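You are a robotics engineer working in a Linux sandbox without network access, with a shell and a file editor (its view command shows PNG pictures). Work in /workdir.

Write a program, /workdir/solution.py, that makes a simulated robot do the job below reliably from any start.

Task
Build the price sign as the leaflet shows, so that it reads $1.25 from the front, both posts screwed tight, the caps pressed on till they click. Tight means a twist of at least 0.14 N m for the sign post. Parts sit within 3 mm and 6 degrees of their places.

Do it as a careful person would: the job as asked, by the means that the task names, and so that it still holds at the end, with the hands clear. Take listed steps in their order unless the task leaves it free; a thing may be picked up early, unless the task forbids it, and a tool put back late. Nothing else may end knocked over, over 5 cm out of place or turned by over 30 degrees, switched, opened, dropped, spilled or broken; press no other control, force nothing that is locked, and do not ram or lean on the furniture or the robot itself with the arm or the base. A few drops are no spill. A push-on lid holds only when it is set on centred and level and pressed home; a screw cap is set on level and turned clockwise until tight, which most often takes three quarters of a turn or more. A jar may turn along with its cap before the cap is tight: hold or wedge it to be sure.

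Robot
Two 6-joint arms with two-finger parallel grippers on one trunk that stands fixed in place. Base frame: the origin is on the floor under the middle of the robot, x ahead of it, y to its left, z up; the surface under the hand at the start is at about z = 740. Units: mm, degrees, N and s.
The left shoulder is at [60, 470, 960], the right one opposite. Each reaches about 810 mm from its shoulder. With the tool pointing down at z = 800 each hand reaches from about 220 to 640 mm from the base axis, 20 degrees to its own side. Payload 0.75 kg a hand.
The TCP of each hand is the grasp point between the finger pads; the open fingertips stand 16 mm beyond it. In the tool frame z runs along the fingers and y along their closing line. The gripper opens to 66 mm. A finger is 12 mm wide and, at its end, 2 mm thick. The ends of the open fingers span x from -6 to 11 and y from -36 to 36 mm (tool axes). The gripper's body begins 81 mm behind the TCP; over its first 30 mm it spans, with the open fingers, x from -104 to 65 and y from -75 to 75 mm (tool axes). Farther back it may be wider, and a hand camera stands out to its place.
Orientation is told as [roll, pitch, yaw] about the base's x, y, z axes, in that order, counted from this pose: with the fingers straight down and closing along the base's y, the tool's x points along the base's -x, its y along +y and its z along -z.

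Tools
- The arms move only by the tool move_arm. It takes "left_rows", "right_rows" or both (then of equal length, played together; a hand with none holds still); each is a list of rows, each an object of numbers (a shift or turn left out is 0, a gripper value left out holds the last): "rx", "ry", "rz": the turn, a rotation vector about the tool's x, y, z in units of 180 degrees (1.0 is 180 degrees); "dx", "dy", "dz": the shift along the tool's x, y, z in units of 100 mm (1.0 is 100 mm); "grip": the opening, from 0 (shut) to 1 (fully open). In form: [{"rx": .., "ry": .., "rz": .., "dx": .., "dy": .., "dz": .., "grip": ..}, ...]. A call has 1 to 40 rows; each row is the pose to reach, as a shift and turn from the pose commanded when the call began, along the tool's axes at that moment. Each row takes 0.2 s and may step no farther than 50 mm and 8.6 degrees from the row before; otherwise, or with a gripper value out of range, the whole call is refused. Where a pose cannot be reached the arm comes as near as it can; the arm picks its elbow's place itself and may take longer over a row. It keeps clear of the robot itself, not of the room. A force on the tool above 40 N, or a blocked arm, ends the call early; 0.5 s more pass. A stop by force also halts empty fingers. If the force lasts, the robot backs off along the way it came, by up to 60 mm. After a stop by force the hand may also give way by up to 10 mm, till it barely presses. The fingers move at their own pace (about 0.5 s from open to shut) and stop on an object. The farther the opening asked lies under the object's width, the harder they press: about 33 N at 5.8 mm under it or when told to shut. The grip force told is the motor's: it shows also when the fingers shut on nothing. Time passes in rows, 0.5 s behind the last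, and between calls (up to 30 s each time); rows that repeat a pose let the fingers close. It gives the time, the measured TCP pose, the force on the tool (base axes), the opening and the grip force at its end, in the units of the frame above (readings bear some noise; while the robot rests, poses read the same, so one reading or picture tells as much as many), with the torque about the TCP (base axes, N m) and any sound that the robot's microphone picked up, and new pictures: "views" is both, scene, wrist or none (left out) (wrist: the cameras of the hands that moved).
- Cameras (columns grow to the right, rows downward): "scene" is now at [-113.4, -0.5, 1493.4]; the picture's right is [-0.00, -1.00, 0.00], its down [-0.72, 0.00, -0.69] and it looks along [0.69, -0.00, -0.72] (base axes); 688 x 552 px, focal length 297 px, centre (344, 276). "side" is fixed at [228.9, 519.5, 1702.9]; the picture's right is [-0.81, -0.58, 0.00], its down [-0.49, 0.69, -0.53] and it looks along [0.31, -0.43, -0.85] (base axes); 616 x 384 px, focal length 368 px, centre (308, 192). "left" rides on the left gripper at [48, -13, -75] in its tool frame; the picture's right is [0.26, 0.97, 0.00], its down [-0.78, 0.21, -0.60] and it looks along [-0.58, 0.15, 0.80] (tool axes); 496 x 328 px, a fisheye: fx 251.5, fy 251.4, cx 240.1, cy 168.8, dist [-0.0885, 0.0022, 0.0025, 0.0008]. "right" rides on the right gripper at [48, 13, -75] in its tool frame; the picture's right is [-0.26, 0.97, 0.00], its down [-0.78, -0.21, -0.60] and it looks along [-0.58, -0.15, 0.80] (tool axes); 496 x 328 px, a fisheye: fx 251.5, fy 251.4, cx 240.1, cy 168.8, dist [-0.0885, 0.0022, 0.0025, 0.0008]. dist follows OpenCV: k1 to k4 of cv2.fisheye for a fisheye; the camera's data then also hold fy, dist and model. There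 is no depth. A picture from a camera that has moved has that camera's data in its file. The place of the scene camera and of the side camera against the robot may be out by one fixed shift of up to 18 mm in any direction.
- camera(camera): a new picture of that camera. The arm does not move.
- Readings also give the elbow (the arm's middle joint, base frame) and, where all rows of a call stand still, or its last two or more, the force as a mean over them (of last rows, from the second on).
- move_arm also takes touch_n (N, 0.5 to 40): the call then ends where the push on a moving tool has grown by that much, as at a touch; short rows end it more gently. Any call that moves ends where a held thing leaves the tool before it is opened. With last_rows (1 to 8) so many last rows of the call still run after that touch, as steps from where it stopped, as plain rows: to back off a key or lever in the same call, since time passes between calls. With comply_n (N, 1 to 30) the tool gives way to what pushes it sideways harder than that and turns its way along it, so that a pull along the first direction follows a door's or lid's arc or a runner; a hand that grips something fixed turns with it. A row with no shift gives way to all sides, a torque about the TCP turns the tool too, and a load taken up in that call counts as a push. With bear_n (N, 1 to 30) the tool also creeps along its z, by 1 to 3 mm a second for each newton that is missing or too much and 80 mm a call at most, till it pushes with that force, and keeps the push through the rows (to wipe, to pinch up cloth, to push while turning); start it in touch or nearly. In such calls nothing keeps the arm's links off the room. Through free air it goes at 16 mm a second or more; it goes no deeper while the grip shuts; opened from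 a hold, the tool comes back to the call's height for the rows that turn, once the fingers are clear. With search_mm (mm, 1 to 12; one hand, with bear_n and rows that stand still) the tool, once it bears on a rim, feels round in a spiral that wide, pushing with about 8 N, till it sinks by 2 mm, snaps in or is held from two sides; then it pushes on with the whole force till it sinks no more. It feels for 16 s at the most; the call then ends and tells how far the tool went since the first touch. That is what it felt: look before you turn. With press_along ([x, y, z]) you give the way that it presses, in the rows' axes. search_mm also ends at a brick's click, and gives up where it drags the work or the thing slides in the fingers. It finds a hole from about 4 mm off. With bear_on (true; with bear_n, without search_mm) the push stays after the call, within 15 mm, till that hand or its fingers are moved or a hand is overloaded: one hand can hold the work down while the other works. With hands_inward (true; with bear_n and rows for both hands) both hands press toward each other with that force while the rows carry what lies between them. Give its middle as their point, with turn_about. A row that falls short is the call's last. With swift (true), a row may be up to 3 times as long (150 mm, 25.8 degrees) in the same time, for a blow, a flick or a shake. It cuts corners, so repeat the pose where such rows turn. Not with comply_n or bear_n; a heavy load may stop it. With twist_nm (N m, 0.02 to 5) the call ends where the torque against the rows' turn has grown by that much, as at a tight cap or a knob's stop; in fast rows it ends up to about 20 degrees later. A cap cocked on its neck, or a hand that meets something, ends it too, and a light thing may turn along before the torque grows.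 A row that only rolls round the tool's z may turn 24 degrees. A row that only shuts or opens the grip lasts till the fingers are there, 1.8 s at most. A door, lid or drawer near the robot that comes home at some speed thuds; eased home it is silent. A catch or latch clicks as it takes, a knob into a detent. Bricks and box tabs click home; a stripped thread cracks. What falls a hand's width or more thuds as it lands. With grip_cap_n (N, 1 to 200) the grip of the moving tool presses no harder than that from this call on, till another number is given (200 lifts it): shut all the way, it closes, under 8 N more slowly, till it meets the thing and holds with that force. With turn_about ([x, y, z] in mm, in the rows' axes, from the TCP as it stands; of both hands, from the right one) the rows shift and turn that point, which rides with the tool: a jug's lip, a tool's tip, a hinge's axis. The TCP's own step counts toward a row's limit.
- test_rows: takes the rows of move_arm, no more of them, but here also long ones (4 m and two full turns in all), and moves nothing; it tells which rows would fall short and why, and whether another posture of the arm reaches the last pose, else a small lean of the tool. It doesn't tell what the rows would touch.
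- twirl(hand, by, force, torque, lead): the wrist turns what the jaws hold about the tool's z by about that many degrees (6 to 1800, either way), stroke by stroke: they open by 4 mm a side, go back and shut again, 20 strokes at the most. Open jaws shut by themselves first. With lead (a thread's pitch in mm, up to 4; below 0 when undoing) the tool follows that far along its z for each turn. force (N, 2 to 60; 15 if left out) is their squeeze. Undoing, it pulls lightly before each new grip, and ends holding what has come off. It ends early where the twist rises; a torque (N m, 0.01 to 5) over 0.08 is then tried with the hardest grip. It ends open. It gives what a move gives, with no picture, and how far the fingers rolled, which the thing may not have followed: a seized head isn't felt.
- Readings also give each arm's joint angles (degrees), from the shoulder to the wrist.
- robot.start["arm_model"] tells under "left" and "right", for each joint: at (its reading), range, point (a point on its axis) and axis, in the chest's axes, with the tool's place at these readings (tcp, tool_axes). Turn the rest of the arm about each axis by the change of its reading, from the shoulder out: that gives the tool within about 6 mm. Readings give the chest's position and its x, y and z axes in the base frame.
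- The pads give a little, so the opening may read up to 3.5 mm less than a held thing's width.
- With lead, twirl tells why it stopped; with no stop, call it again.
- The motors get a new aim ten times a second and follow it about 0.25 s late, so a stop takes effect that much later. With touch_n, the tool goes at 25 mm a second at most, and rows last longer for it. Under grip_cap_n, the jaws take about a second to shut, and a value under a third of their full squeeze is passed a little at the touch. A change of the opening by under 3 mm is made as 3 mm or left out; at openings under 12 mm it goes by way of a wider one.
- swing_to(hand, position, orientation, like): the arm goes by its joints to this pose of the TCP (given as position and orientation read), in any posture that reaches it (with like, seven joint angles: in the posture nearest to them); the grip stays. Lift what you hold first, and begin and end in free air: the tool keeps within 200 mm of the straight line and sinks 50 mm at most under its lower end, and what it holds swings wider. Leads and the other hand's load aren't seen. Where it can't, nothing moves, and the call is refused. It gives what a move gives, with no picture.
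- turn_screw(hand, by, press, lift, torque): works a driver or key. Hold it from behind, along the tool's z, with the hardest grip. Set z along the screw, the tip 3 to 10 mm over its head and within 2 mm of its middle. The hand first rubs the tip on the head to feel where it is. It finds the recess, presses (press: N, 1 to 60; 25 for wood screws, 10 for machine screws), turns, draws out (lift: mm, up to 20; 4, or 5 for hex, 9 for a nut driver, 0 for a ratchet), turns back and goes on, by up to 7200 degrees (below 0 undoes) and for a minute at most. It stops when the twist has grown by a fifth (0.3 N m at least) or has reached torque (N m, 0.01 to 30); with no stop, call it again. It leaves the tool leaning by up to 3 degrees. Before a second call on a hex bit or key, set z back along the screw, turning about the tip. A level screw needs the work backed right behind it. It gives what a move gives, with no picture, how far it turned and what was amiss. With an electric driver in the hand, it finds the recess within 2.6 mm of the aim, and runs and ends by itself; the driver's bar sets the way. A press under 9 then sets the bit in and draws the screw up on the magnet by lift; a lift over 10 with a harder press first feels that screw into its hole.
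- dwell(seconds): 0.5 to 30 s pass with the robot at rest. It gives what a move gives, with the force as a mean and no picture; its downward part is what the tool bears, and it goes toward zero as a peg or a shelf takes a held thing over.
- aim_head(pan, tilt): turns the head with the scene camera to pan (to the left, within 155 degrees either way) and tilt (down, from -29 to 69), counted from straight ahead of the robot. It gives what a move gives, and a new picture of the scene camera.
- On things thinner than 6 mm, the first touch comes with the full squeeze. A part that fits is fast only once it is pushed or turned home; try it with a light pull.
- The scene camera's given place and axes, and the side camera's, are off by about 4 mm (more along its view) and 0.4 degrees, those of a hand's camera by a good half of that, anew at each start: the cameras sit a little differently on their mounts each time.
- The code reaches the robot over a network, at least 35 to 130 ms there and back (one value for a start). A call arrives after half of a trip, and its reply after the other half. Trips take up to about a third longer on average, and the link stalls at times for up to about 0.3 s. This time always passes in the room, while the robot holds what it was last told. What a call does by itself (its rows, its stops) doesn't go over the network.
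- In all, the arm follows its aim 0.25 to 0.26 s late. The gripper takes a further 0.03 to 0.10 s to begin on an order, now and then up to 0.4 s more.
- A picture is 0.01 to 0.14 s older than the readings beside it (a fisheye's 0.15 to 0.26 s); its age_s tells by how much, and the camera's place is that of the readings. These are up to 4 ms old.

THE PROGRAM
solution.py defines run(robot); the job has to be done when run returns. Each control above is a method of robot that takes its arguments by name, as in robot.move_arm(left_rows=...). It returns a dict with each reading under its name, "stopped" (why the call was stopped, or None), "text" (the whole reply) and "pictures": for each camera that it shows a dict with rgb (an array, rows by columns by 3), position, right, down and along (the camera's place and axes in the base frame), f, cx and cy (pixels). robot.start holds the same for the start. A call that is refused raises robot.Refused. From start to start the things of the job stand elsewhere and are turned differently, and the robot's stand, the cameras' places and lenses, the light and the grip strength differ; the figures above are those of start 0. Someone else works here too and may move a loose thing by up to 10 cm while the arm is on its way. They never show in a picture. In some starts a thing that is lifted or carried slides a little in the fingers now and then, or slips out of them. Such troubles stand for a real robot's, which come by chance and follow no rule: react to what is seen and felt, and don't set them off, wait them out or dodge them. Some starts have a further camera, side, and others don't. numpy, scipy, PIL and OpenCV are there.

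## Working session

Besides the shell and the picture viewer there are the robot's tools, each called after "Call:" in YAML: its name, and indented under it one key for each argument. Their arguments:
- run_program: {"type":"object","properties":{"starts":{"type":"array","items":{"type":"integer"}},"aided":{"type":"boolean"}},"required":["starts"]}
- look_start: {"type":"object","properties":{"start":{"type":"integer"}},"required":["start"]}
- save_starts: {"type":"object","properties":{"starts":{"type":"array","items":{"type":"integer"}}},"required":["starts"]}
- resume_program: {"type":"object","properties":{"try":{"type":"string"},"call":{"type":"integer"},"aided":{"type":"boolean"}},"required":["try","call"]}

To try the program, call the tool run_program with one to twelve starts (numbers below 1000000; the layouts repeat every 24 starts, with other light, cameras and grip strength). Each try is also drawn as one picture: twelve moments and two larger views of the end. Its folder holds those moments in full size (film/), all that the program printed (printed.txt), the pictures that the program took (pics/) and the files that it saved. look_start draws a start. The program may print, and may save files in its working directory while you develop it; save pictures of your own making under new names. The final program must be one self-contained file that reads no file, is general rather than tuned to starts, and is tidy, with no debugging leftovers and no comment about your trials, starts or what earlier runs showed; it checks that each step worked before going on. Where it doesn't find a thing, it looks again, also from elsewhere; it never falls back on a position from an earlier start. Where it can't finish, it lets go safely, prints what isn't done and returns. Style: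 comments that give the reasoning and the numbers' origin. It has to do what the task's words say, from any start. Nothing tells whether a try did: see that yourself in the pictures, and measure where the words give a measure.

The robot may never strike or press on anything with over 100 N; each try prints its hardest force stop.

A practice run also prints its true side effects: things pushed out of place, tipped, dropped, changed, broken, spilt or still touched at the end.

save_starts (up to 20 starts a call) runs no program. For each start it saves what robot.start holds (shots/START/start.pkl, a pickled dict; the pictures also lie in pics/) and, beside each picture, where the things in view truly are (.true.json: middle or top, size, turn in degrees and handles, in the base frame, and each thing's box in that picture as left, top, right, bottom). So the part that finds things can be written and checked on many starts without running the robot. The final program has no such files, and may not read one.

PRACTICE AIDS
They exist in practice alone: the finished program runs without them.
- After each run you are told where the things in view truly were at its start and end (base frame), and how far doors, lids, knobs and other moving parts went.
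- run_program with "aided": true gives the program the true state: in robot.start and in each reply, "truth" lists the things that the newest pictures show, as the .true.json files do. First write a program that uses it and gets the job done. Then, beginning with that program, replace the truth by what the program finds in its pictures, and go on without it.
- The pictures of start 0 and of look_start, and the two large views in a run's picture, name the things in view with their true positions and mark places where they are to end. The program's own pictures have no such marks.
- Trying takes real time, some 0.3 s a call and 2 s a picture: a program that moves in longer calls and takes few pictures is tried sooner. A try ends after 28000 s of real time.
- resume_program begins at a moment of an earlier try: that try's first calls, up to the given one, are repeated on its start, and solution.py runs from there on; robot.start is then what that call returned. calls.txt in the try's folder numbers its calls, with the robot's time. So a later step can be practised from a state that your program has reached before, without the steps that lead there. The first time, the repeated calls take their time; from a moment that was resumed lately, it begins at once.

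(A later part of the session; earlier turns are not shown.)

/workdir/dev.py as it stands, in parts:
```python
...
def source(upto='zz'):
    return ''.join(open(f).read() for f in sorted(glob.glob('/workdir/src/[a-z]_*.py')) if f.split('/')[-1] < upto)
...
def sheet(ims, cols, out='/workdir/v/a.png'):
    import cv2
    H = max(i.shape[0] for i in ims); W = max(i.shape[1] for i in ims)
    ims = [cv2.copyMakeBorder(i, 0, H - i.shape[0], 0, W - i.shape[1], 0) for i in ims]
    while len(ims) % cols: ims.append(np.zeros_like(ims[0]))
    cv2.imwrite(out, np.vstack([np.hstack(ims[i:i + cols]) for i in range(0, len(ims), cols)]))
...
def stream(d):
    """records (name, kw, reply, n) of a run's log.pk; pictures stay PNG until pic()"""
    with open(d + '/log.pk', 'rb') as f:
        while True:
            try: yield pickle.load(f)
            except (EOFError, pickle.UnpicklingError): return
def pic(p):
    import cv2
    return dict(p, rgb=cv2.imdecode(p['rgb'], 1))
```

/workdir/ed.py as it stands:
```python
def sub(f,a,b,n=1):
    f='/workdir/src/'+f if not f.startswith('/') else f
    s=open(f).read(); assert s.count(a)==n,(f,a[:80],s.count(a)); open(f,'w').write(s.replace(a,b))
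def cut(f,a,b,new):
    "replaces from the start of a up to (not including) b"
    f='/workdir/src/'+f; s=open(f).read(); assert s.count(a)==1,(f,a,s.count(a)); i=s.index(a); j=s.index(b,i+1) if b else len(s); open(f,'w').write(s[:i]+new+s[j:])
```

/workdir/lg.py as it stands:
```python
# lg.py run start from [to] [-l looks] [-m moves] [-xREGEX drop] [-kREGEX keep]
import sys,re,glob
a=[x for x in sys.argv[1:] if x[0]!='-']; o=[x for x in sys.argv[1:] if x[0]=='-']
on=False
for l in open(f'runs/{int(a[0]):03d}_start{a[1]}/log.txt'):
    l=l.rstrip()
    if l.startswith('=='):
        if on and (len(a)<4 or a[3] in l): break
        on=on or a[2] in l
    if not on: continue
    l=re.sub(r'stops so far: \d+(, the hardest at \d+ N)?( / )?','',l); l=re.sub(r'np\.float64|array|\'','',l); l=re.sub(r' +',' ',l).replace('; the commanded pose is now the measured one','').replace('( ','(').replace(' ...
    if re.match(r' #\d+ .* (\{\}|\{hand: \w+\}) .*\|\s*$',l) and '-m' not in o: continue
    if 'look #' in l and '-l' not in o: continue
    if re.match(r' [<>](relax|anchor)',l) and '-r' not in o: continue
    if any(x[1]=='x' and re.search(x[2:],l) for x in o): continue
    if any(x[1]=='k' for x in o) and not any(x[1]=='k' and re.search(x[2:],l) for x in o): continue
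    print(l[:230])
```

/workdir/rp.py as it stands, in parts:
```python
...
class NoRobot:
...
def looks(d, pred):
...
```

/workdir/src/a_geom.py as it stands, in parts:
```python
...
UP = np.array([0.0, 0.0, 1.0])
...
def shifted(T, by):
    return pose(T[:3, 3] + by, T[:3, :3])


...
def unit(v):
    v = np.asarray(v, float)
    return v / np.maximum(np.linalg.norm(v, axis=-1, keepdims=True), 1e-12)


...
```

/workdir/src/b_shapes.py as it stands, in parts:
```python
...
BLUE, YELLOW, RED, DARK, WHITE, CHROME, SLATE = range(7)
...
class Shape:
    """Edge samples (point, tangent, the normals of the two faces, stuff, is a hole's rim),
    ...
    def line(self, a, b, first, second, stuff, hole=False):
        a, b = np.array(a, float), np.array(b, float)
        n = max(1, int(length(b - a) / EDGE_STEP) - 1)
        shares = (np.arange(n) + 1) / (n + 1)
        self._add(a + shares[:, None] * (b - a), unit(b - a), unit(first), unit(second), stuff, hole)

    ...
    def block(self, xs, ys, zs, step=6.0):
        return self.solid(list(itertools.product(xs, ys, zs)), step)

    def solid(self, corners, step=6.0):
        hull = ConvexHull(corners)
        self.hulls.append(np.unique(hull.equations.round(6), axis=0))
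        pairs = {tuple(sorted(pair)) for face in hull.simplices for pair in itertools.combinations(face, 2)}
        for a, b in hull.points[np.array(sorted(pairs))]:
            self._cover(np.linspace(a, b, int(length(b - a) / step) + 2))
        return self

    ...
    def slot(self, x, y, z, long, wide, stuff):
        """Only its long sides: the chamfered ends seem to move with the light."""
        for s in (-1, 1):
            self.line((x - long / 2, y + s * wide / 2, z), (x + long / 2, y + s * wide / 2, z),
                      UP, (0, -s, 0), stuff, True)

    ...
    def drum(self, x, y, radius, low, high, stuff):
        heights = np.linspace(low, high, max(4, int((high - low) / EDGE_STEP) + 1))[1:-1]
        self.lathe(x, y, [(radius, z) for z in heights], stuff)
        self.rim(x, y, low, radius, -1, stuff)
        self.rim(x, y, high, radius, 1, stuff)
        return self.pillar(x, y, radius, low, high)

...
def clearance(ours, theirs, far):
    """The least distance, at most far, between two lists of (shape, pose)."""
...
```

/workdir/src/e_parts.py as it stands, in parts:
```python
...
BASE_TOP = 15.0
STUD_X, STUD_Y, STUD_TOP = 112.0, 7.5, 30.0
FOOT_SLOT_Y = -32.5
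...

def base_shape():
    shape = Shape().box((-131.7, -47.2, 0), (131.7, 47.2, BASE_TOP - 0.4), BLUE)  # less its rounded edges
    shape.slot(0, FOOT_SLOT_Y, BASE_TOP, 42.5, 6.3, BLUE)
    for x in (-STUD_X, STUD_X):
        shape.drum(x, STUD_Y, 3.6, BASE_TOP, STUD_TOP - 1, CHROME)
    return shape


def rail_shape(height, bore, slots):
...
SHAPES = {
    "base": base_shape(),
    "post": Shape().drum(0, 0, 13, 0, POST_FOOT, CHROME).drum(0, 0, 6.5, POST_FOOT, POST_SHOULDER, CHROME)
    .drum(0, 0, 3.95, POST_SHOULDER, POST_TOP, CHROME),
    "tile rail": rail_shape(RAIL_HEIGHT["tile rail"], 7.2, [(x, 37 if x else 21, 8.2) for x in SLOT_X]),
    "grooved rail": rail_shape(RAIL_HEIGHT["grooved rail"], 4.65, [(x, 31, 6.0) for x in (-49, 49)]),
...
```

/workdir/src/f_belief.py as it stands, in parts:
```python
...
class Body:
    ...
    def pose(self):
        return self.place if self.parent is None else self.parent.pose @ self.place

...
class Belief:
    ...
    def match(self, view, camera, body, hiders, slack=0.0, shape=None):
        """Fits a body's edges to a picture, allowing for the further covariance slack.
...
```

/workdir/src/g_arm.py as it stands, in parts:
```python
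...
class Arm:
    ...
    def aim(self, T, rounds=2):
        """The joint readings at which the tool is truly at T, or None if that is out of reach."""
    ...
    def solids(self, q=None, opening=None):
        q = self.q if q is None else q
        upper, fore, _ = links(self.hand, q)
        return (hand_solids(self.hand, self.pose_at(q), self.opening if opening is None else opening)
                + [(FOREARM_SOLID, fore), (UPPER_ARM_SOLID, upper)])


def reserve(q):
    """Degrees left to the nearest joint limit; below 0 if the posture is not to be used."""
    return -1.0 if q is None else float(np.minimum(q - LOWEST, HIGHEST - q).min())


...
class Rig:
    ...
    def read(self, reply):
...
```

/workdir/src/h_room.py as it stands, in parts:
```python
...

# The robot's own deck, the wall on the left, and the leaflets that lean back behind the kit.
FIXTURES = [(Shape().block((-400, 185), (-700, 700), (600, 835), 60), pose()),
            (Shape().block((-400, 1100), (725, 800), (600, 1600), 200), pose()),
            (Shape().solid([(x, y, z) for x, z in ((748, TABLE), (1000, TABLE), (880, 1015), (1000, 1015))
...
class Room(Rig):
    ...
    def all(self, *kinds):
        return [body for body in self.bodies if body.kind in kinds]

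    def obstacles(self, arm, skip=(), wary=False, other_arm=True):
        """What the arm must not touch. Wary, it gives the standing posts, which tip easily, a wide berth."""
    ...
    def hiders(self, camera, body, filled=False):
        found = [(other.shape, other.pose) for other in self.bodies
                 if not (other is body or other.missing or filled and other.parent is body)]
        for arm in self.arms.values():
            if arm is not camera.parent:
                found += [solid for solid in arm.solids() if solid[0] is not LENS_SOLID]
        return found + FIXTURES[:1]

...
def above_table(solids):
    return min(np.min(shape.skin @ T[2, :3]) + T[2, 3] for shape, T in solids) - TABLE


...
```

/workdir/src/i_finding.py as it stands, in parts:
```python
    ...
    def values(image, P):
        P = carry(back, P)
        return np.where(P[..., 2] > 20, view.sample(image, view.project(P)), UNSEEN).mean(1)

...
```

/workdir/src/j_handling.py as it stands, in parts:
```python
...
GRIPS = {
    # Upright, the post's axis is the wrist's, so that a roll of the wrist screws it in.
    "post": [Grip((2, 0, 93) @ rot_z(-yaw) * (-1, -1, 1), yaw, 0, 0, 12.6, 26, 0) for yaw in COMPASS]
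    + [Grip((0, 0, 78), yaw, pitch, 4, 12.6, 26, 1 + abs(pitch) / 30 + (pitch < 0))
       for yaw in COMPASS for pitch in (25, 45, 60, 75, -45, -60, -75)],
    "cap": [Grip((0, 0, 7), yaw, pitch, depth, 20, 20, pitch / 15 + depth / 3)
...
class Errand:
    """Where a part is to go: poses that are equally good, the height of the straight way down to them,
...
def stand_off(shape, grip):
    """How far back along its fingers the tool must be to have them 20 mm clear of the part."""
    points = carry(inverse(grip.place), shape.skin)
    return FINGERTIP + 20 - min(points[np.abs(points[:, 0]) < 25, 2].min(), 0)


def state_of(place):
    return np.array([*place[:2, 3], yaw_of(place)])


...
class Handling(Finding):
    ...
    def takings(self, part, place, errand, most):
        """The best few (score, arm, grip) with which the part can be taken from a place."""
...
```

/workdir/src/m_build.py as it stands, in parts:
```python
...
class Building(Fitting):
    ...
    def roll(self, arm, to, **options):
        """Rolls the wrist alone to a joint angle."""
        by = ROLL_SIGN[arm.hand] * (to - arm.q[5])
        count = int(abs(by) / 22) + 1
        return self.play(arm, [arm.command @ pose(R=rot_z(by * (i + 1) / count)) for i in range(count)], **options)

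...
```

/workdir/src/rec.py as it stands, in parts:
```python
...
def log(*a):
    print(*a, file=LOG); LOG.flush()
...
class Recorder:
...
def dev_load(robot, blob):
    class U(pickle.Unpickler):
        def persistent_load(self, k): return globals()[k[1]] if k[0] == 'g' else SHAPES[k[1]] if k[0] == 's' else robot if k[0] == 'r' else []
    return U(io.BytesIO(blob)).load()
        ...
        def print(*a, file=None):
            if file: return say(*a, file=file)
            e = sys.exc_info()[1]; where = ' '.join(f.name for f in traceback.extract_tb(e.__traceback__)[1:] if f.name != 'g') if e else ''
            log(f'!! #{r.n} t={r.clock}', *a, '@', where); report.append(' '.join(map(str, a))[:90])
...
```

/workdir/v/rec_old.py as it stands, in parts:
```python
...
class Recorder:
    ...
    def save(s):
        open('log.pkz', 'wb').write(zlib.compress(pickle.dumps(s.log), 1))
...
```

View /workdir/v/a.png

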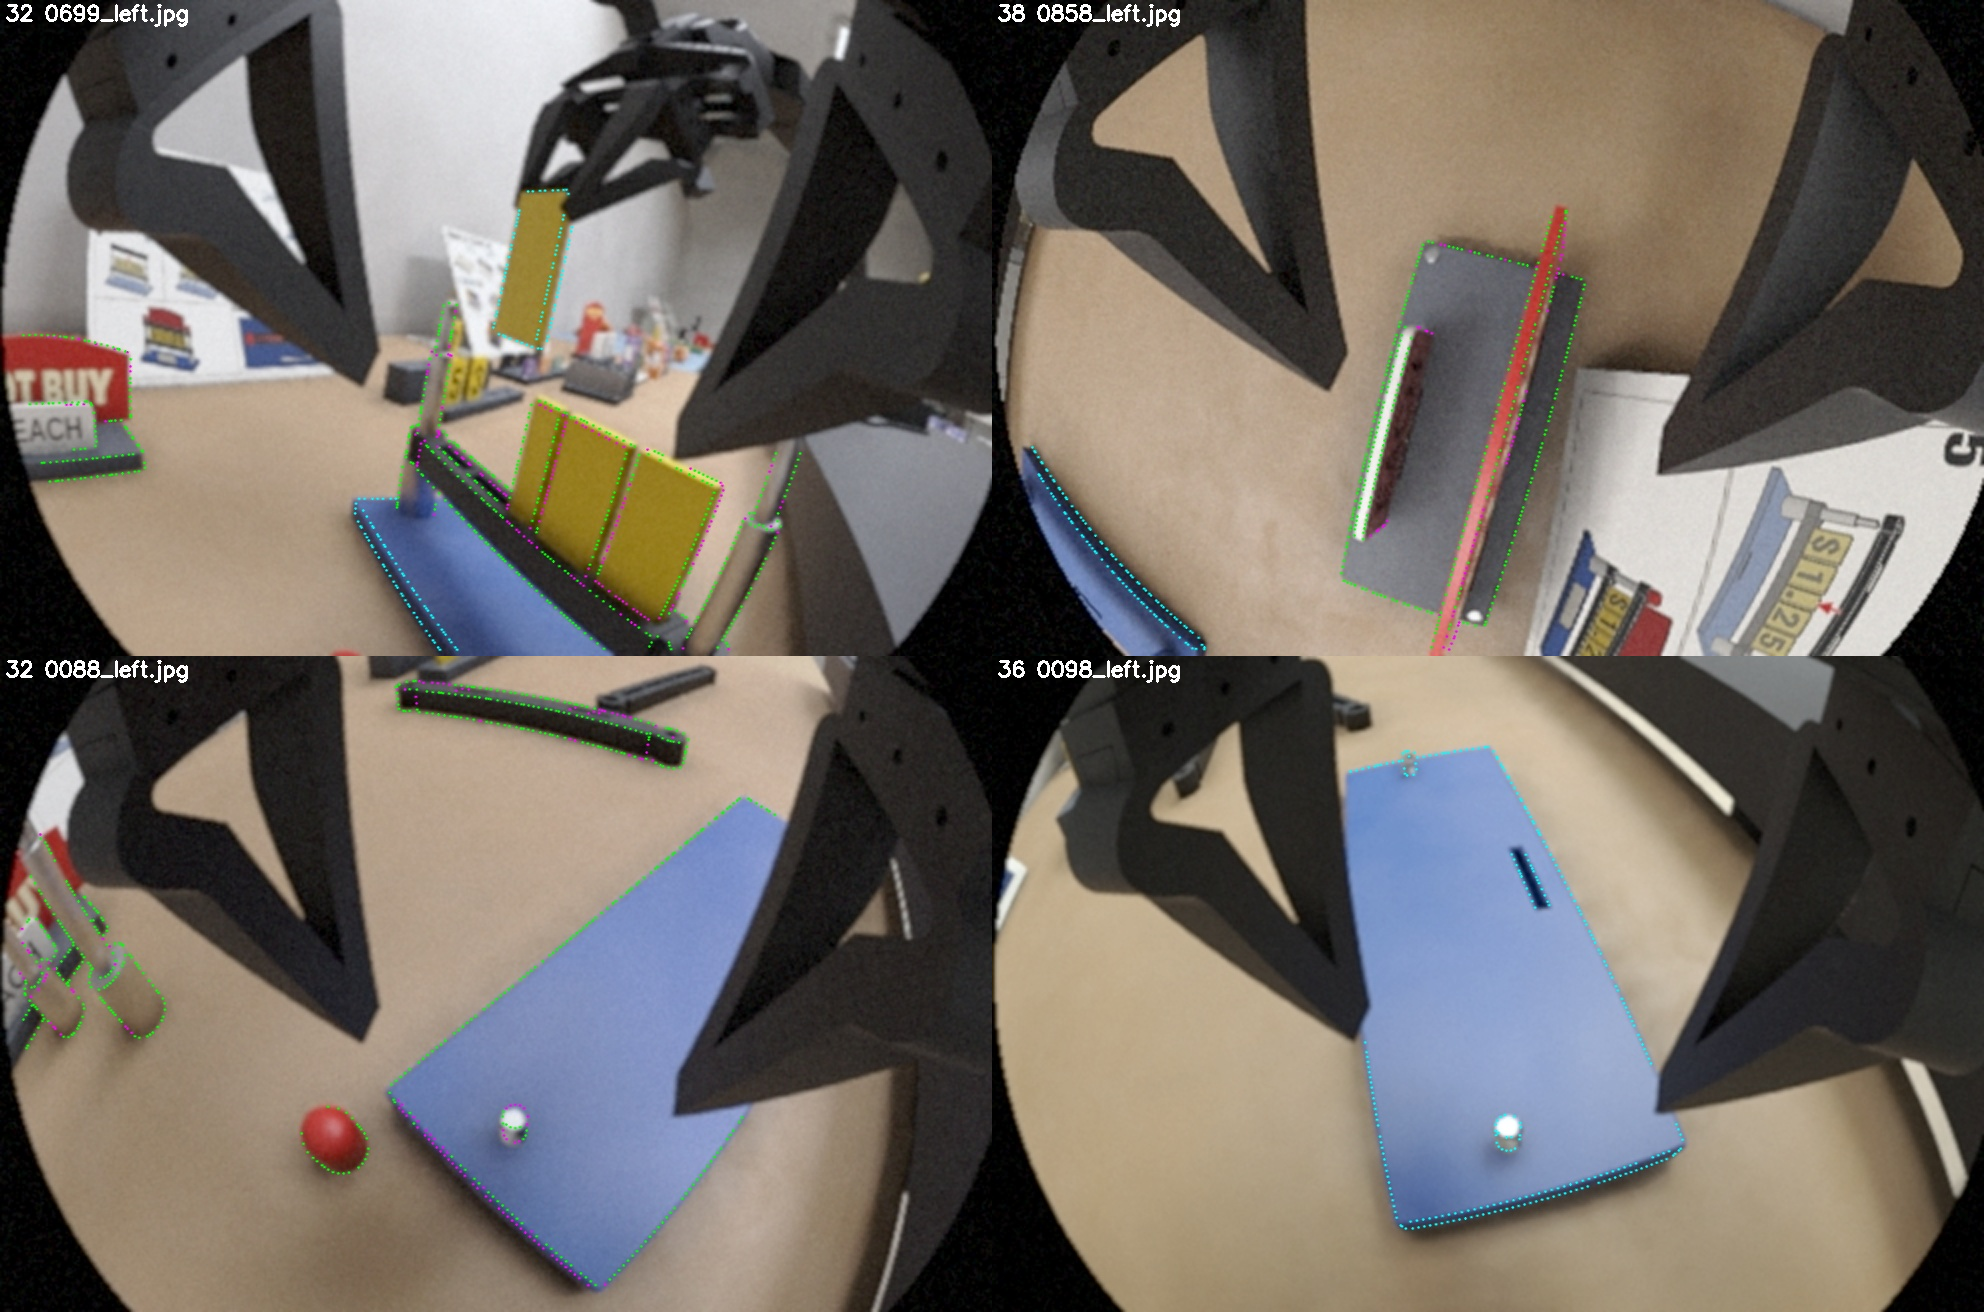

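```bash
cd /workdir && cat rp.py; cat > t51.py <<'E'
from dev import *; exec(source())
ims=[]
for d,n,box in (('32',88,(140,15,310,125)),('36',98,(140,25,310,135)),('32',699,(230,0,400,110))):
    for name,kw,r,k in stream('runs/016_start'+d):
        if k==n and name=='camera':
            p=pic(list(r['pictures'].values())[0]); im=np.asarray(p['rgb']); break
    c=im[box[1]:box[3],box[0]:box[2]]
    ims.append(cv2.resize((255*(c[::-1,::-1,::-1]/255)**.6).astype(np.uint8),None,fx=4,fy=4,interpolation=cv2.INTER_CUBIC))
    if d=='36': print(im[38:56,225])
    if d=='32' and n==88: print(im[52:72,245])
sheet(ims,3)
E
python t51.py
```

```text
# offline replay: looks(dir, pred) yields (n, job, view, camera) ; python rp.py RUN START n...
from dev import *
import os
exec(source()); _cwd=os.getcwd(); os.chdir('/tmp'); exec(open('/workdir/src/rec.py').read()); os.chdir(_cwd)
class NoRobot:
    class Refused(Exception): pass
def looks(d, pred):
    pics={}
    for name,kw,r,n in stream(d):
        if name=='camera':
            pics[n]=r; pics.pop(n-6,None)
        if name=='note' and kw=='before' and pred(r[0]):
            job=dev_load(NoRobot(), zlib.decompress(r[2])); h=r[1]
            view=View(pic(pics[r[0]]['pictures'][h]))
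            if h!='scene': mask_fingers(view, job.arms[h].camera.place, job.arms[h].opening)
            view.truth=pics[r[0]].get('truth')
            yield r[0], job, view, job.arms[h].camera if h!='scene' else job.head
def summary(out): return ', '.join(f'{SHORT.get(b.kind, b.kind)}{"*" * isinstance(b.parent, Arm)} {m.share:.2f}/{len(m.outline.pixels)} d{length(m.moved[:3]):.1f}' for b, m in out.items())
def crop(view, out, body, cam, half=45, scale=4):
    im=dev_draw(view,[(m.outline,m.share>=SEEN) for m in out.values()],scale)
    u,v=view.project(carry(inverse(cam.pose)@body.pose,(body.shape.low+body.shape.high)/2))
    u,v=(view.width-u)*scale,(view.height-v)*scale
    return cv2.getRectSubPix(np.ascontiguousarray(im),(2*half*scale,2*half*scale),(float(u),float(v)))
if __name__=='__main__':
    d=f'runs/{int(sys.argv[1]):03d}_start{sys.argv[2]}'; ns=[int(a) for a in sys.argv[3:]]; ims=[]
    for n,job,view,cam in looks(d,lambda n:n in ns):
        out=job.study(view,cam); print(n,summary(out)); ims.append(dev_draw(view,[(m.outline,m.share>=SEEN) for m in out.values()]))
    sheet(ims,min(2,len(ims)))
[[ 36  47  90]
 [ 41  55 102]
 [ 49  65 111]
 [ 53  70 117]
 [ 53  69 117]
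 [ 55  70 118]
 [ 56  71 120]
 [ 54  69 120]
 [ 54  71 118]
 [ 51  69 114]
 [ 53  69 116]
 [ 57  72 118]
 [ 58  73 119]
 [ 56  73 120]
 [ 57  73 119]
 [ 56  72 117]
 [ 54  70 115]
 [ 58  72 117]
 [ 54  67 112]
 [ 56  69 112]]
[[125 109  84]
 [120 104  80]
 [114  99  77]
 [114  99  77]
 [112  96  75]
 [105  89  69]
 [100  84  65]
 [ 92  78  61]
 [ 80  67  53]
 [ 68  57  45]
 [ 58  48  38]
 [ 49  42  32]
 [ 44  37  28]
 [ 40  32  26]
 [ 38  32  27]
 [ 37  32  32]
 [ 36  33  37]
 [ 34  34  45]]
```

View /workdir/v/a.png

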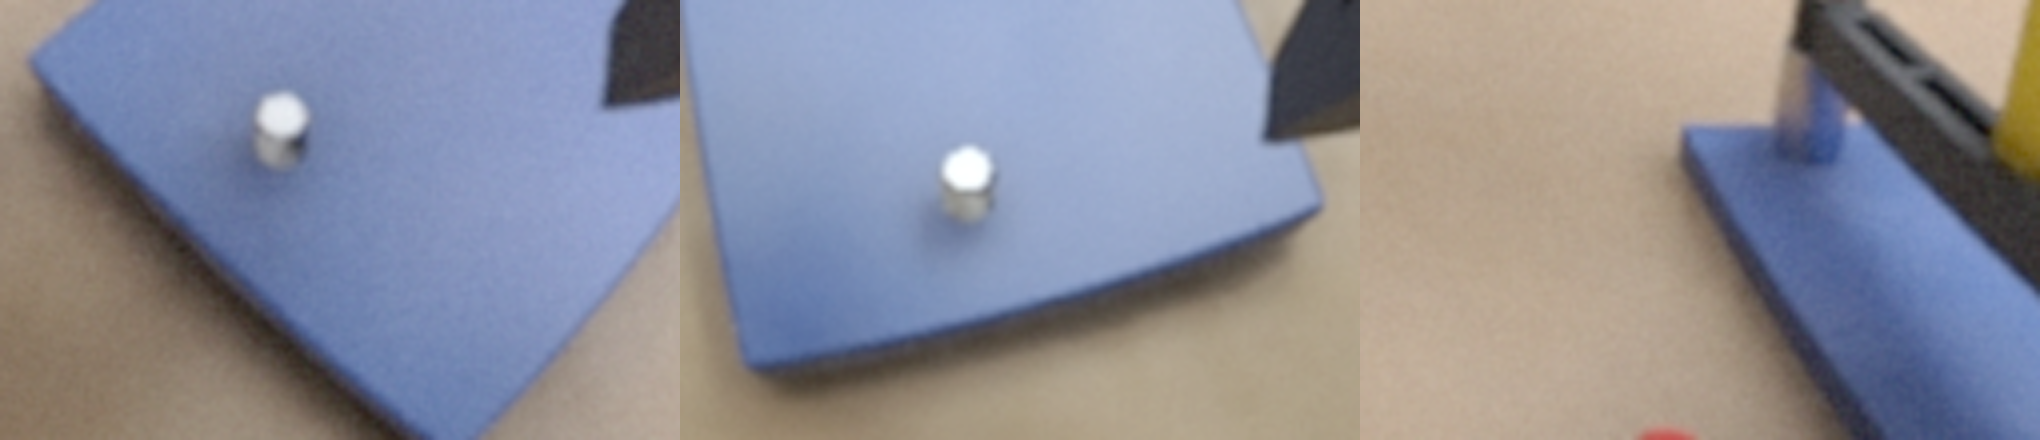

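```bash
cd /workdir && sed -n 1,135p src/b_shapes.py
```

```text
# ---------------------------------------------------------------------------
# Shapes: the edges that a thing shows and the solids with which it hides others.
# ---------------------------------------------------------------------------

BLUE, YELLOW, RED, DARK, WHITE, CHROME, SLATE = range(7)
EDGE_STEP = 2.0


class Shape:
    """Edge samples (point, tangent, the normals of the two faces, stuff, is a hole's rim),
    upright round bodies, whose outline depends on the viewpoint, and the solids that hide and collide."""

    def __init__(self):
        self.edges = np.zeros((0, 14))
        self.rounds = np.zeros((0, 7))  # x, y, radius, z, the normal's radial and z part, stuff
        self.hulls = []
        self.drums = []
        self.skin = np.zeros((0, 3))  # points on the solids

    def _add(self, points, tangents, first, second, stuff, hole=False):
        n = len(points)
        parts = [np.broadcast_to(v, (n, 3)) for v in (points, tangents, first, second)]
        self.edges = np.vstack([self.edges, np.hstack(parts + [np.tile([stuff, hole], (n, 1))])])

    def line(self, a, b, first, second, stuff, hole=False):
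        a, b = np.array(a, float), np.array(b, float)
        n = max(1, int(length(b - a) / EDGE_STEP) - 1)
        shares = (np.arange(n) + 1) / (n + 1)
        self._add(a + shares[:, None] * (b - a), unit(b - a), unit(first), unit(second), stuff, hole)

    def rim(self, x, y, z, radius, facing, stuff, hole=False, step=EDGE_STEP):
        a = np.linspace(0, 2 * np.pi, max(16, int(2 * np.pi * radius / step)), endpoint=False)
        out = np.c_[np.cos(a), np.sin(a), 0 * a]
        self._add(out * radius + (x, y, z), np.cross(UP, out), UP * facing, -out if hole else out, stuff, hole)

    def box(self, low, high, stuff):
        corners, axes = np.array([low, high], float), np.eye(3)
        for i, j, k in ((0, 1, 2), (1, 2, 0), (2, 0, 1)):
            for u, v in itertools.product((0, 1), repeat=2):
                ends = corners.copy()
                ends[:, j], ends[:, k] = corners[u, j], corners[v, k]
                self.line(*ends, axes[j] * (2 * u - 1), axes[k] * (2 * v - 1), stuff)
        return self.block(*corners.T)

    def block(self, xs, ys, zs, step=6.0):
        return self.solid(list(itertools.product(xs, ys, zs)), step)

    def solid(self, corners, step=6.0):
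        hull = ConvexHull(corners)
        self.hulls.append(np.unique(hull.equations.round(6), axis=0))
        pairs = {tuple(sorted(pair)) for face in hull.simplices for pair in itertools.combinations(face, 2)}
        for a, b in hull.points[np.array(sorted(pairs))]:
            self._cover(np.linspace(a, b, int(length(b - a) / step) + 2))
        return self

    def pillar(self, x, y, radius, low, high):
        self.drums.append((x, y, radius, low, high))
        self._cover([(x + radius * np.cos(a), y + radius * np.sin(a), z) for a in np.arange(12) * np.pi / 6
                     for z in np.linspace(low, high, int((high - low) / 8) + 2)])
        return self

    def _cover(self, points):
        self.skin = np.unique(np.vstack([self.skin, points]).round(3), axis=0)
        self.low, self.high = self.skin.min(0), self.skin.max(0)

    def slot(self, x, y, z, long, wide, stuff):
        """Only its long sides: the chamfered ends seem to move with the light."""
        for s in (-1, 1):
            self.line((x - long / 2, y + s * wide / 2, z), (x + long / 2, y + s * wide / 2, z),
                      UP, (0, -s, 0), stuff, True)

    def lathe(self, x, y, profile, stuff):
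        """A smooth round surface through the (radius, z) points of profile, listed upward."""
        profile = np.array(profile, float)
        along = unit(np.gradient(profile, axis=0))
        n = len(profile)
        self.rounds = np.vstack([self.rounds, np.c_[np.tile([x, y], (n, 1)), profile, along[:, 1], -along[:, 0],
                                                    np.full(n, stuff)]])

    def drum(self, x, y, radius, low, high, stuff):
        heights = np.linspace(low, high, max(4, int((high - low) / EDGE_STEP) + 1))[1:-1]
        self.lathe(x, y, [(radius, z) for z in heights], stuff)
        self.rim(x, y, low, radius, -1, stuff)
        self.rim(x, y, high, radius, 1, stuff)
        return self.pillar(x, y, radius, low, high)

    def plate(self, outline, thick, stuff):
        """A card standing in the x-z plane; outline runs anticlockwise seen from the front (-y)."""
        points = np.array([(x, 0, z) for x, z in outline], float)
        half = np.array([0, thick / 2, 0])
        for a, b in zip(points, np.roll(points, -1, axis=0)):
            out = np.array([b[2] - a[2], 0, a[0] - b[0]])
            for s in (-1, 1):
                self.line(a + s * half, b + s * half, (0, s, 0), out, stuff)
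        return self

    def join(self, other, at):
        """Takes on another shape that has only straight edges, shifted to at."""
        self.edges = np.vstack([self.edges, other.edges + np.r_[at, np.zeros(11)]])
        self.hulls += [np.c_[faces[:, :3], faces[:, 3] - faces[:, :3] @ at] for faces in other.hulls]
        self._cover(other.skin + at)
        return self

    def seen_from(self, eye):
        """Edges facing the eye: points, tangents, outward directions, stuff, kind (0 outline, 1 crease, 2 hole)."""
        P, T, A, B = (self.edges[:, i:i + 3] for i in (0, 3, 6, 9))
        sight = unit(eye - P)
        a, b = np.sum(A * sight, 1), np.sum(B * sight, 1)
        hole = self.edges[:, 13] > 0
        keep = np.where(hole, a > 0.15, np.maximum(a, b) > 0.02)
        kind = np.where(hole, 2, np.minimum(a, b) > 0.02)
        # Across a crease or a hole's rim "outward" points from the first face to the second.
        out = np.where((kind == 0)[:, None], A + B, B - A * (kind == 1)[:, None])
        found = [np.c_[P, T, out, self.edges[:, 12], kind][keep]]
        x, y, radius, z, radial, rising, stuff = self.rounds.T
        far, bearing = np.hypot(eye[0] - x, eye[1] - y), np.arctan2(eye[1] - y, eye[0] - x)
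        cosine = (radial * radius + rising * (z - eye[2])) / np.maximum(radial * far, 1e-6)
        for s in (-1, 1):
            angle = bearing + s * np.arccos(np.clip(cosine, -1, 1))
            P = np.c_[x + radius * np.cos(angle), y + radius * np.sin(angle), z]
            N = np.c_[radial * np.cos(angle), radial * np.sin(angle), rising]
            found.append(np.c_[P, unit(np.cross(N, eye - P)), N, stuff, 0 * z][np.abs(cosine) < 1])
        return np.vstack(found)

    def hides(self, eye, points, grow):
        """Which of the points lie behind or in a solid that is grown by so many mm."""
        ray = points - eye
        ray = np.where(np.abs(ray) < 1e-9, 1e-9, ray)
        hidden = np.zeros(len(points), bool)
        for faces in self.hulls:
            rate = ray @ faces[:, :3].T
            t = (grow - faces[:, :3] @ eye - faces[:, 3]) / np.where(rate == 0, 1e-12, rate)
            enter, leave = np.where(rate < 0, t, -np.inf).max(1), np.where(rate < 0, np.inf, t).min(1)
            hidden |= (enter < np.minimum(leave, 1)) & (leave > 0)
        for x, y, radius, low, high in self.drums:
```

```bash
cd /workdir && cat > t52.py <<'E'
from rp import *
import re
old=SHAPES['base']
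def top_only():
    s=Shape().block((-131.7,131.7),(-47.2,47.2),(0,BASE_TOP-0.4))
    C=np.array([(131.7,47.2),(-131.7,47.2),(-131.7,-47.2),(131.7,-47.2)]); C=np.c_[C,np.full(4,BASE_TOP-.4)]
    for a,b in zip(C,np.roll(C,-1,0)):
        out=0.01*unit(np.cross(b-a,UP)); s.line(a,b,out+UP,out-UP,BLUE)
    s.slot(0, FOOT_SLOT_Y, BASE_TOP, 42.5, 6.3, BLUE)
    for x in (-STUD_X, STUD_X): s.drum(x, STUD_Y, 3.6, BASE_TOP, STUD_TOP - 1, CHROME)
    return s
new=top_only(); res=[]
for d in sorted(glob.glob('runs/016_*')):
    L=[(int(m[1]),float(m[2])) for m in re.finditer(r'look #(\d+) [lr]:.*base (\S+)/\d\d',open(d+'/log.txt').read())]
    ns=set([n for n,s in L if s<.55][::3][:8]+[n for n,s in L][::18])
    for n,job,view,cam in looks(d,lambda n:n in ns):
        b=job.all('base')[0]
        if b.lost: continue
        h=job.hiders(cam,b); m=[job.belief.match(view,cam,b,h,shape=s) for s in (old,new)]
        if all(m): res.append((int(d[-2:]),n,m[0].share,m[1].share,len(m[1].outline.pixels),*(m[1].moved-m[0].moved)[[0,1,5]]))
res=np.array(res); np.save('/tmp/r52.npy',res)
for c in (2,3): print(np.percentile(res[:,c],[2,5,10,25,50,75]).round(2))
print(res[np.argsort(res[:,3])[:16]]); print(len(res),np.median(np.abs(res[:,5:]),0),np.median(res[:,5:],0))
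E
python t52.py
```

```text
[0.23 0.32 0.38 0.46 0.68 0.97]
[0.37 0.62 0.66 0.79 0.92 0.98]
[[ 47.    15.     0.     0.    18.     0.     0.     0.  ]
 [ 38.   479.     0.8    0.19  38.    -0.05   0.65   0.12]
 [ 41.   582.     0.85   0.27  26.    -0.01  -0.06  -0.05]
 [ 32.   297.     0.22   0.34  16.     0.54   0.68   0.22]
 [ 41.   724.     0.16   0.5   38.    -0.02   0.01  -0.02]
 [ 27.   746.     0.52   0.52  54.     0.12   0.6   -0.05]
 [ 27.   749.     0.44   0.53  52.    -0.08   0.18  -0.06]
 [ 32.   747.     0.29   0.58  78.     0.05  -0.04  -0.01]
 [ 25.   205.     0.26   0.62  44.     0.06   0.05  -0.01]
 [ 41.   152.     0.31   0.62  40.     0.04   0.03  -0.03]
 [ 32.   290.     0.35   0.62  28.    -0.11  -0.03  -0.01]
 [ 41.   368.     0.83   0.63  64.     0.07   0.51  -0.08]
 [ 47.   171.     0.44   0.64  74.    -0.16   0.16  -0.18]
 [ 27.   692.     0.59   0.65  69.     0.14   0.03  -0.05]
 [ 45.   204.     0.46   0.65  68.    -0.23   0.71  -0.22]
 [ 34.   258.     0.98   0.66  35.    -0.35  -0.1    0.05]]
159 [0.05 0.06 0.02] [ 0.    0.01 -0.  ]
```

```bash
cd /workdir && python - <<'E'
from ed import sub, cut
cut('src/e_parts.py','def base_shape','    shape.slot(0, FOOT','''def base_shape():
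    """Only the edges of its top: the glossy sides mirror the table and merge with their shadow."""
    corners = np.array([(1, 1, 1), (-1, 1, 1), (-1, -1, 1), (1, -1, 1)]) * (131.7, 47.2, BASE_TOP - 0.4)  # less the rounding
    shape = Shape().solid(np.vstack([corners, corners * (1, 1, 0)]))
    for a, b in zip(corners, np.roll(corners, -1, 0)):
        out = 0.01 * unit(np.cross(b - a, UP))
        shape.line(a, b, out + UP, out - UP, BLUE)
''')
sub('src/h_room.py','(Shape().block((-400, 1100), (725, 800), (600, 1600), 200), pose())','(Shape().block((-400, 1100), (648, 800), (600, 1600), 200), pose())')
sub('src/h_room.py',"the wall on the left, and","the wall on the left at its nearest, and")
import re,glob,collections,numpy as np
S=collections.defaultdict(list)
for d in glob.glob('runs/016_*'):
    for l in open(d+'/log.txt'):
        if 'look #' in l:
            for m in re.finditer(r'(\w+\*?) (\d\.\d\d)/(\d+)',l):
                if int(m[3])>=30: S[m[1]].append(float(m[2]))
for k,v in S.items(): print(k,len(v),np.percentile(v,[1,3,10,25,50]).round(2))
E
python lg.py 16 30 "grooved rail within" "tile '1'" | cut -c1-200 | head -12;  python lg.py 16 30 "the grooved rail #" | cut -c1-200 | head -12; python tj.py 16 30 41 45| cut -c1-250 | head -40
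```

```text
== bringing the grooved rail within reach #374 t=588.2 cpu=109
!! #374 t=588.2 bringing the grooved rail within reach: the grooved rail cannot be moved from where it is @ gather_rail relocate
 >get_clear #374 t=588.2 []
!! #377 t=590.3 bringing the grooved rail within reach: the grooved rail cannot be moved from where it is @ gather_rail relocate
 >get_clear #377 t=590.3 []
!! #380 t=592.6 bringing the grooved rail within reach: the grooved rail cannot be moved from where it is @ gather_rail relocate
FAILED bringing the grooved rail within reach
== the tile $ #380 t=592.6 cpu=111
 >take #380 t=592.6 (right, tile, ([0., 0., 66.]), 90, 38, est [586. -168.6 779.5] true@380 [588.0, -166.0, 780.0] yaw -90.0 tilt 0)
 <clasp #391 t=611.4 (tile, 35.0, 33.0)
 <take #394 t=614.1 (35.0, [-0.11 -0.24 -1.47 -1.17 -2.18 1.31])
 <watch #397 t=627.3 (([-60.75, 108.36, 100.28]), ([0.37, -0.66, -0.65]))
== the grooved rail #583 t=844.2 cpu=151
!! #583 t=844.2 the grooved rail: the grooved rail cannot be moved from where it is @ hang_rail fetch_for fetch relocate
 >get_clear #583 t=844.2 []
!! #587 t=848.9 the grooved rail: the grooved rail cannot be moved from where it is @ hang_rail fetch_for fetch relocate
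 >get_clear #587 t=848.9 []
!! #590 t=851.5 the grooved rail: the grooved rail cannot be moved from where it is @ hang_rail fetch_for fetch relocate
FAILED the grooved rail
30 base[base #48] [ -9 -19] 8; base[screwing on right  #69] [-25 -10] -8; **tile rail[tile rail #340] [-1 -1 23]; **dollar tile[tile '$' #394] [ 0  0 24]; **point tile[tile '.' #485] [ 2  1 28]; **five tile[tile '5' #562] [ 1  1 26]
41 base[screwing on right  #65] [-122   79] 29; **tile rail[tile rail #308] [ 3  1 24]; **tile rail[tile rail #331] [-1  1 23]; **dollar tile[tile '$' #402] [ 1  0 26]; **five tile[tile '5' #529] [ 2  2 30]
45 base[base #67] [-155  -14] 55; base[base #92] [ 57 107] 41; base[screwing on right  #109] [ 11 -12] 2; base[tightening right p #268] [-9  7] -1; base[tightening right p #296] [-5  4] 1; base[tightening left po #344] [-6  5] 0; **tile rail[tile raiTraceback (most recent call last):
  File "<stdin>", line 2, in <module>
  File "/workdir/ed.py", line 6, in cut
    f='/workdir/src/'+f; s=open(f).read(); assert s.count(a)==1,(f,a,s.count(a)); i=s.index(a); j=s.index(b,i+1) if b else len(s); open(f,'w').write(s[:i]+new+s[j:])
                           ~~~~^^^
FileNotFoundError: [Errno 2] No such file or directory: '/workdir/src/src/e_parts.py'
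```

```bash
cd /workdir && python - <<'E'
from ed import sub, cut
cut('e_parts.py','def base_shape','    shape.slot(0, FOOT','''def base_shape():
    """Only the edges of its top: the glossy sides mirror the table and merge with their shadow."""
    corners = np.array([(1, 1, 1), (-1, 1, 1), (-1, -1, 1), (1, -1, 1)]) * (131.7, 47.2, BASE_TOP - 0.4)  # less the rounding
    shape = Shape().solid(np.vstack([corners, corners * (1, 1, 0)]))
    for a, b in zip(corners, np.roll(corners, -1, 0)):
        out = 0.01 * unit(np.cross(b - a, UP))
        shape.line(a, b, out + UP, out - UP, BLUE)
''')
sub('h_room.py','(725, 800)','(648, 800)')
sub('h_room.py',"the wall on the left, and","the wall on the left at its nearest, and")
import re,glob,collections,numpy as np
S=collections.defaultdict(list)
for d in glob.glob('runs/016_*'):
    for l in open(d+'/log.txt'):
        if 'look #' in l:
            for m in re.finditer(r'(\w+\*?) (\d\.\d\d)/(\d+)',l):
                if int(m[3])>=30: S[m[1]].append(float(m[2]))
for k,v in S.items(): print(k,len(v),np.percentile(v,[1,3,10,25,50]).round(2))
E
cat > t53.py <<'E'
from rp import *
job=dev_load(NoRobot(),open(glob.glob('runs/016_start30/ck/*grooved_rail_within*')[0],'rb').read())
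rail=job.all('grooved rail')[0]; print(state_of(rail.pose),state_of(job.base.pose),state_of(job.all('stand')[0].pose),state_of(job.all('rack')[0].pose))
print([(round(s,1),a.hand,g.point,g.yaw,g.pitch) for s,a,g in job.takings(rail,rail.pose,Errand([],0),12)][:8])
for g in GRIPS['grooved rail']:
    for a in job.arms.values():
        tool=rail.pose@g.approach; tools=[tool, tool @ pose((0, 0, -stand_off(rail.shape, g))), shifted(tool, 25 * UP)]
        qs=[a.aim(T,1) for T in tools]
        if min(reserve(q) for q in qs)>=0: print(a.hand,g.point,g.yaw,g.pitch,round(min(reserve(q) for q in qs)),round(above_table(a.solids(qs[0],g.opening)[:2]),1),round(clearance(a.solids(qs[0],g.opening),job.obstacles(a,[rail],other_arm=False),20),1))
E
python t53.py | head -30; cat mock.py | head -90
```

```text
base 1665 [0.28 0.35 0.49 0.75 0.93]
stand 681 [0.79 0.84 0.88 0.94 0.98]
head 479 [0.68 0.71 0.78 0.84 0.91]
foot 421 [0.67 0.76 0.91 0.95 0.98]
post 2355 [0.39 0.61 0.73 0.81 0.87]
rack 465 [0.62 0.67 0.78 0.87 0.94]
Trail 1102 [0.48 0.58 0.71 0.78 0.84]
Grail 837 [0.3  0.52 0.74 0.83 0.92]
tile 2393 [0.11 0.41 0.63 0.75 0.86]
pt 389 [0.39 0.48 0.57 0.71 0.83]
post* 178 [0.52 0.59 0.68 0.74 0.8 ]
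Trail* 151 [0.63 0.68 0.75 0.81 0.85]
Grail* 179 [0.6  0.7  0.76 0.81 0.85]
tile* 462 [0.18 0.31 0.55 0.83 0.93]
pt* 104 [0.14 0.28 0.42 0.74 0.9 ]
cap 25 [0.72 0.73 0.74 0.77 0.83]
head* 23 [0.65 0.67 0.72 0.74 0.85]
foot* 1 [0.94 0.94 0.94 0.94 0.94]
[633.96 135.42  91.73] [366.4  147.87 -27.  ] [636.65 419.43 -89.96] [ 586.47 -141.21  -89.96]
[]
left [80.    0.   13.17] 0 0 3 0.4 20
left [80.    0.   12.17] 0 -15 4 0.7 13.6
left [80.    0.   13.17] 0 -15 9 -0.1 20
left [80.    0.   12.17] 0 -30 6 0.9 10.0
left [80.    0.   13.17] 0 -30 10 0.3 10.5
left [80.    0.   12.17] 0 -45 5 1.9 -7.2
left [80.    0.   13.17] 0 -45 9 1.6 -6.7
left [80.    0.   13.17] 180 0 2 0.4 20
left [80.    0.   12.17] 180 15 3 0.0 20
left [80.    0.   13.17] 180 15 9 -0.7 20
left [80.    0.   12.17] 180 30 6 -0.4 20
left [80.    0.   13.17] 180 30 10 -0.9 20
left [80.    0.   12.17] 180 45 5 -0.0 13.0
left [80.    0.   13.17] 180 45 9 -0.1 15.1
left [80.    0.   12.17] 180 58 1 0.9 -4.5
left [80.    0.   13.17] 180 58 5 1.1 -7.6
# offline kinematic mock: python mock.py 'code using R' layouts...
from dev import *; exec(source()); from lay import things; import traceback
KINDS = {'sign base': 'base', 'sign post': 'post', 'post cap': 'cap', 'tile rail': 'tile rail', 'grooved rail': 'grooved rail'}
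class Mock:
    class Refused(Exception): pass
    def __init__(s):
        s.cmd={h:forward(h,REST[h]+sag(h,REST[h])) for h in HANDS}; s.q={h:REST[h].copy() for h in HANDS}; s.w={h:66. for h in HANDS}; s.clock=0; s.n=0; s.strain={h:0 for h in HANDS}; s.start=s.reply()
    def reply(s):
        r=dict(clock=s.clock,stopped=None,text='',pictures={})
        for h in HANDS:
            T=forward(h,s.q[h]); r[h+'_position']=T[:3,3]; r[h+'_orientation']=Rotation.from_matrix(T[:3,:3]@DOWN).as_euler('xyz',degrees=True); r[h+'_joint angles']=np.insert(s.q[h],2,0); r[h+'_grip_width']=s.w[h]; r[h+'_contact_force']=np.zeros(3); r[h+'_torque']=np.zeros(3)
        return r
    def move_arm(s,**k):
        s.n+=1
        for h in HANDS:
            rows=k.get(h+'_rows')
            if rows:
                assert len(rows)<=40; prev=pose(); s.clock+=.2*len(rows)+.6
                for w in rows:
                    T=nudge(np.array([w[k] for k in("dx","dy","dz","rx","ry","rz")])*sigmas(100.,180.)); g=gap(prev,T); prev=T
                    assert length(g[:3])<=50 and (length(g[3:])<=8.6 or length(g[:5])<.01 and abs(g[5])<=24),g
                    if 'grip' in w: s.w[h]=w['grip']*66
                s.cmd[h]=s.cmd[h]@T
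        return s.reply()
    def dwell(s,seconds): s.n+=1; s.clock+=seconds+.4; return s.reply()
def patch():
    f0=Rig.follow
    def follow(self,arm,path,*a,**k):
        assert all(q is not None for q in path)
        self.robot.q[arm.hand]=np.array(path[-1]); out=f0(self,arm,path,*a,**k)
        if k.get('push') is not None and abs(k['push'][2])>10: self.sounds.append('click')
        return 'torque' if 'twist_nm' in k else out
    Rig.follow=follow
    def look(self,*arms): self.call('dwell',seconds=.5); return {b:1. for b in self.bodies}
    Finding.look=look
    def clasp(self,arm,grip,what): self.grip(arm,grip.width); V and print('   %s takes %s yaw %d pitch %d at %s t=%d'%(arm.hand,what,grip.yaw,grip.pitch,grip.point,self.robot.clock)); LOG.append(what[:2]+what[-1]+':'+arm.hand[0]+str(grip.pitch)+('/%d'%gap(grip.place,grip.approach)[3].round() if 'card' in what else ''))
    Handling.clasp=clasp
    r0=Building.roll
    def roll(self,arm,to,**k):
        r0(self,arm,to,**k); self.robot.q[arm.hand][5]=to; self.read(self.robot.reply()); return 'torque' if k else None
    Building.roll=roll
V=False; LOG=[]
def world(s,cls,seed=0):
    R=cls(Mock()); rng=np.random.default_rng(seed+s)
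    for a in R.arms.values():
        a.command=R.robot.cmd[a.hand]
        if seed: a.errors[:]=rng.normal(size=len(ARM_SIGMAS))*ARM_SIGMAS; a.refresh()
    for t in things(s):
        x,y,_=t['centre']; n=t['name']
        if n in KINDS: R.add(KINDS[n],standing(x,y,t['yaw']),np.zeros(6))
        if n=='five tile':
            rack=R.add('rack',standing(588,y-78,-90),np.zeros(6))
            for (k,p),sign in zip(CONTENTS['rack'],'53$.271'): R.tiles[sign]=R.add(k,pose(p),np.zeros(6),rack)
        if n=='red header card':
            st=R.add('stand',standing(638,y,-90),np.zeros(6)); R.add('header card',pose((0,22,4.5)),np.zeros(6),st); R.add('foot card',pose((0,-22,4.5)),np.zeros(6),st)
    for b in R.bodies: b.checked=True
    R.base=R.all('base')[0]
    return R
if __name__=='__main__':
    patch(); V='-v' in sys.argv; cls=Job if 'Job' in globals() else Building; seed=int(next((a[2:] for a in sys.argv if a.startswith('-s')),0))
    for s in [int(a) for a in sys.argv[1:] if a[0]!='-'] or range(24):
        R=world(s,cls,seed); t=time.process_time(); LOG.clear(); err=''
        try:
            for name,step in list(R.steps())[1:]: step()
            R.finish()
        except Stuck as e: err='STUCK '+name+': '+str(e)+' '+' '.join(f.name for f in traceback.extract_tb(e.__traceback__)[2:])
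        print(s,'cpu %.0f'%(time.process_time()-t),'t=%d'%R.robot.clock,' '.join(LOG),err,flush=True)
```

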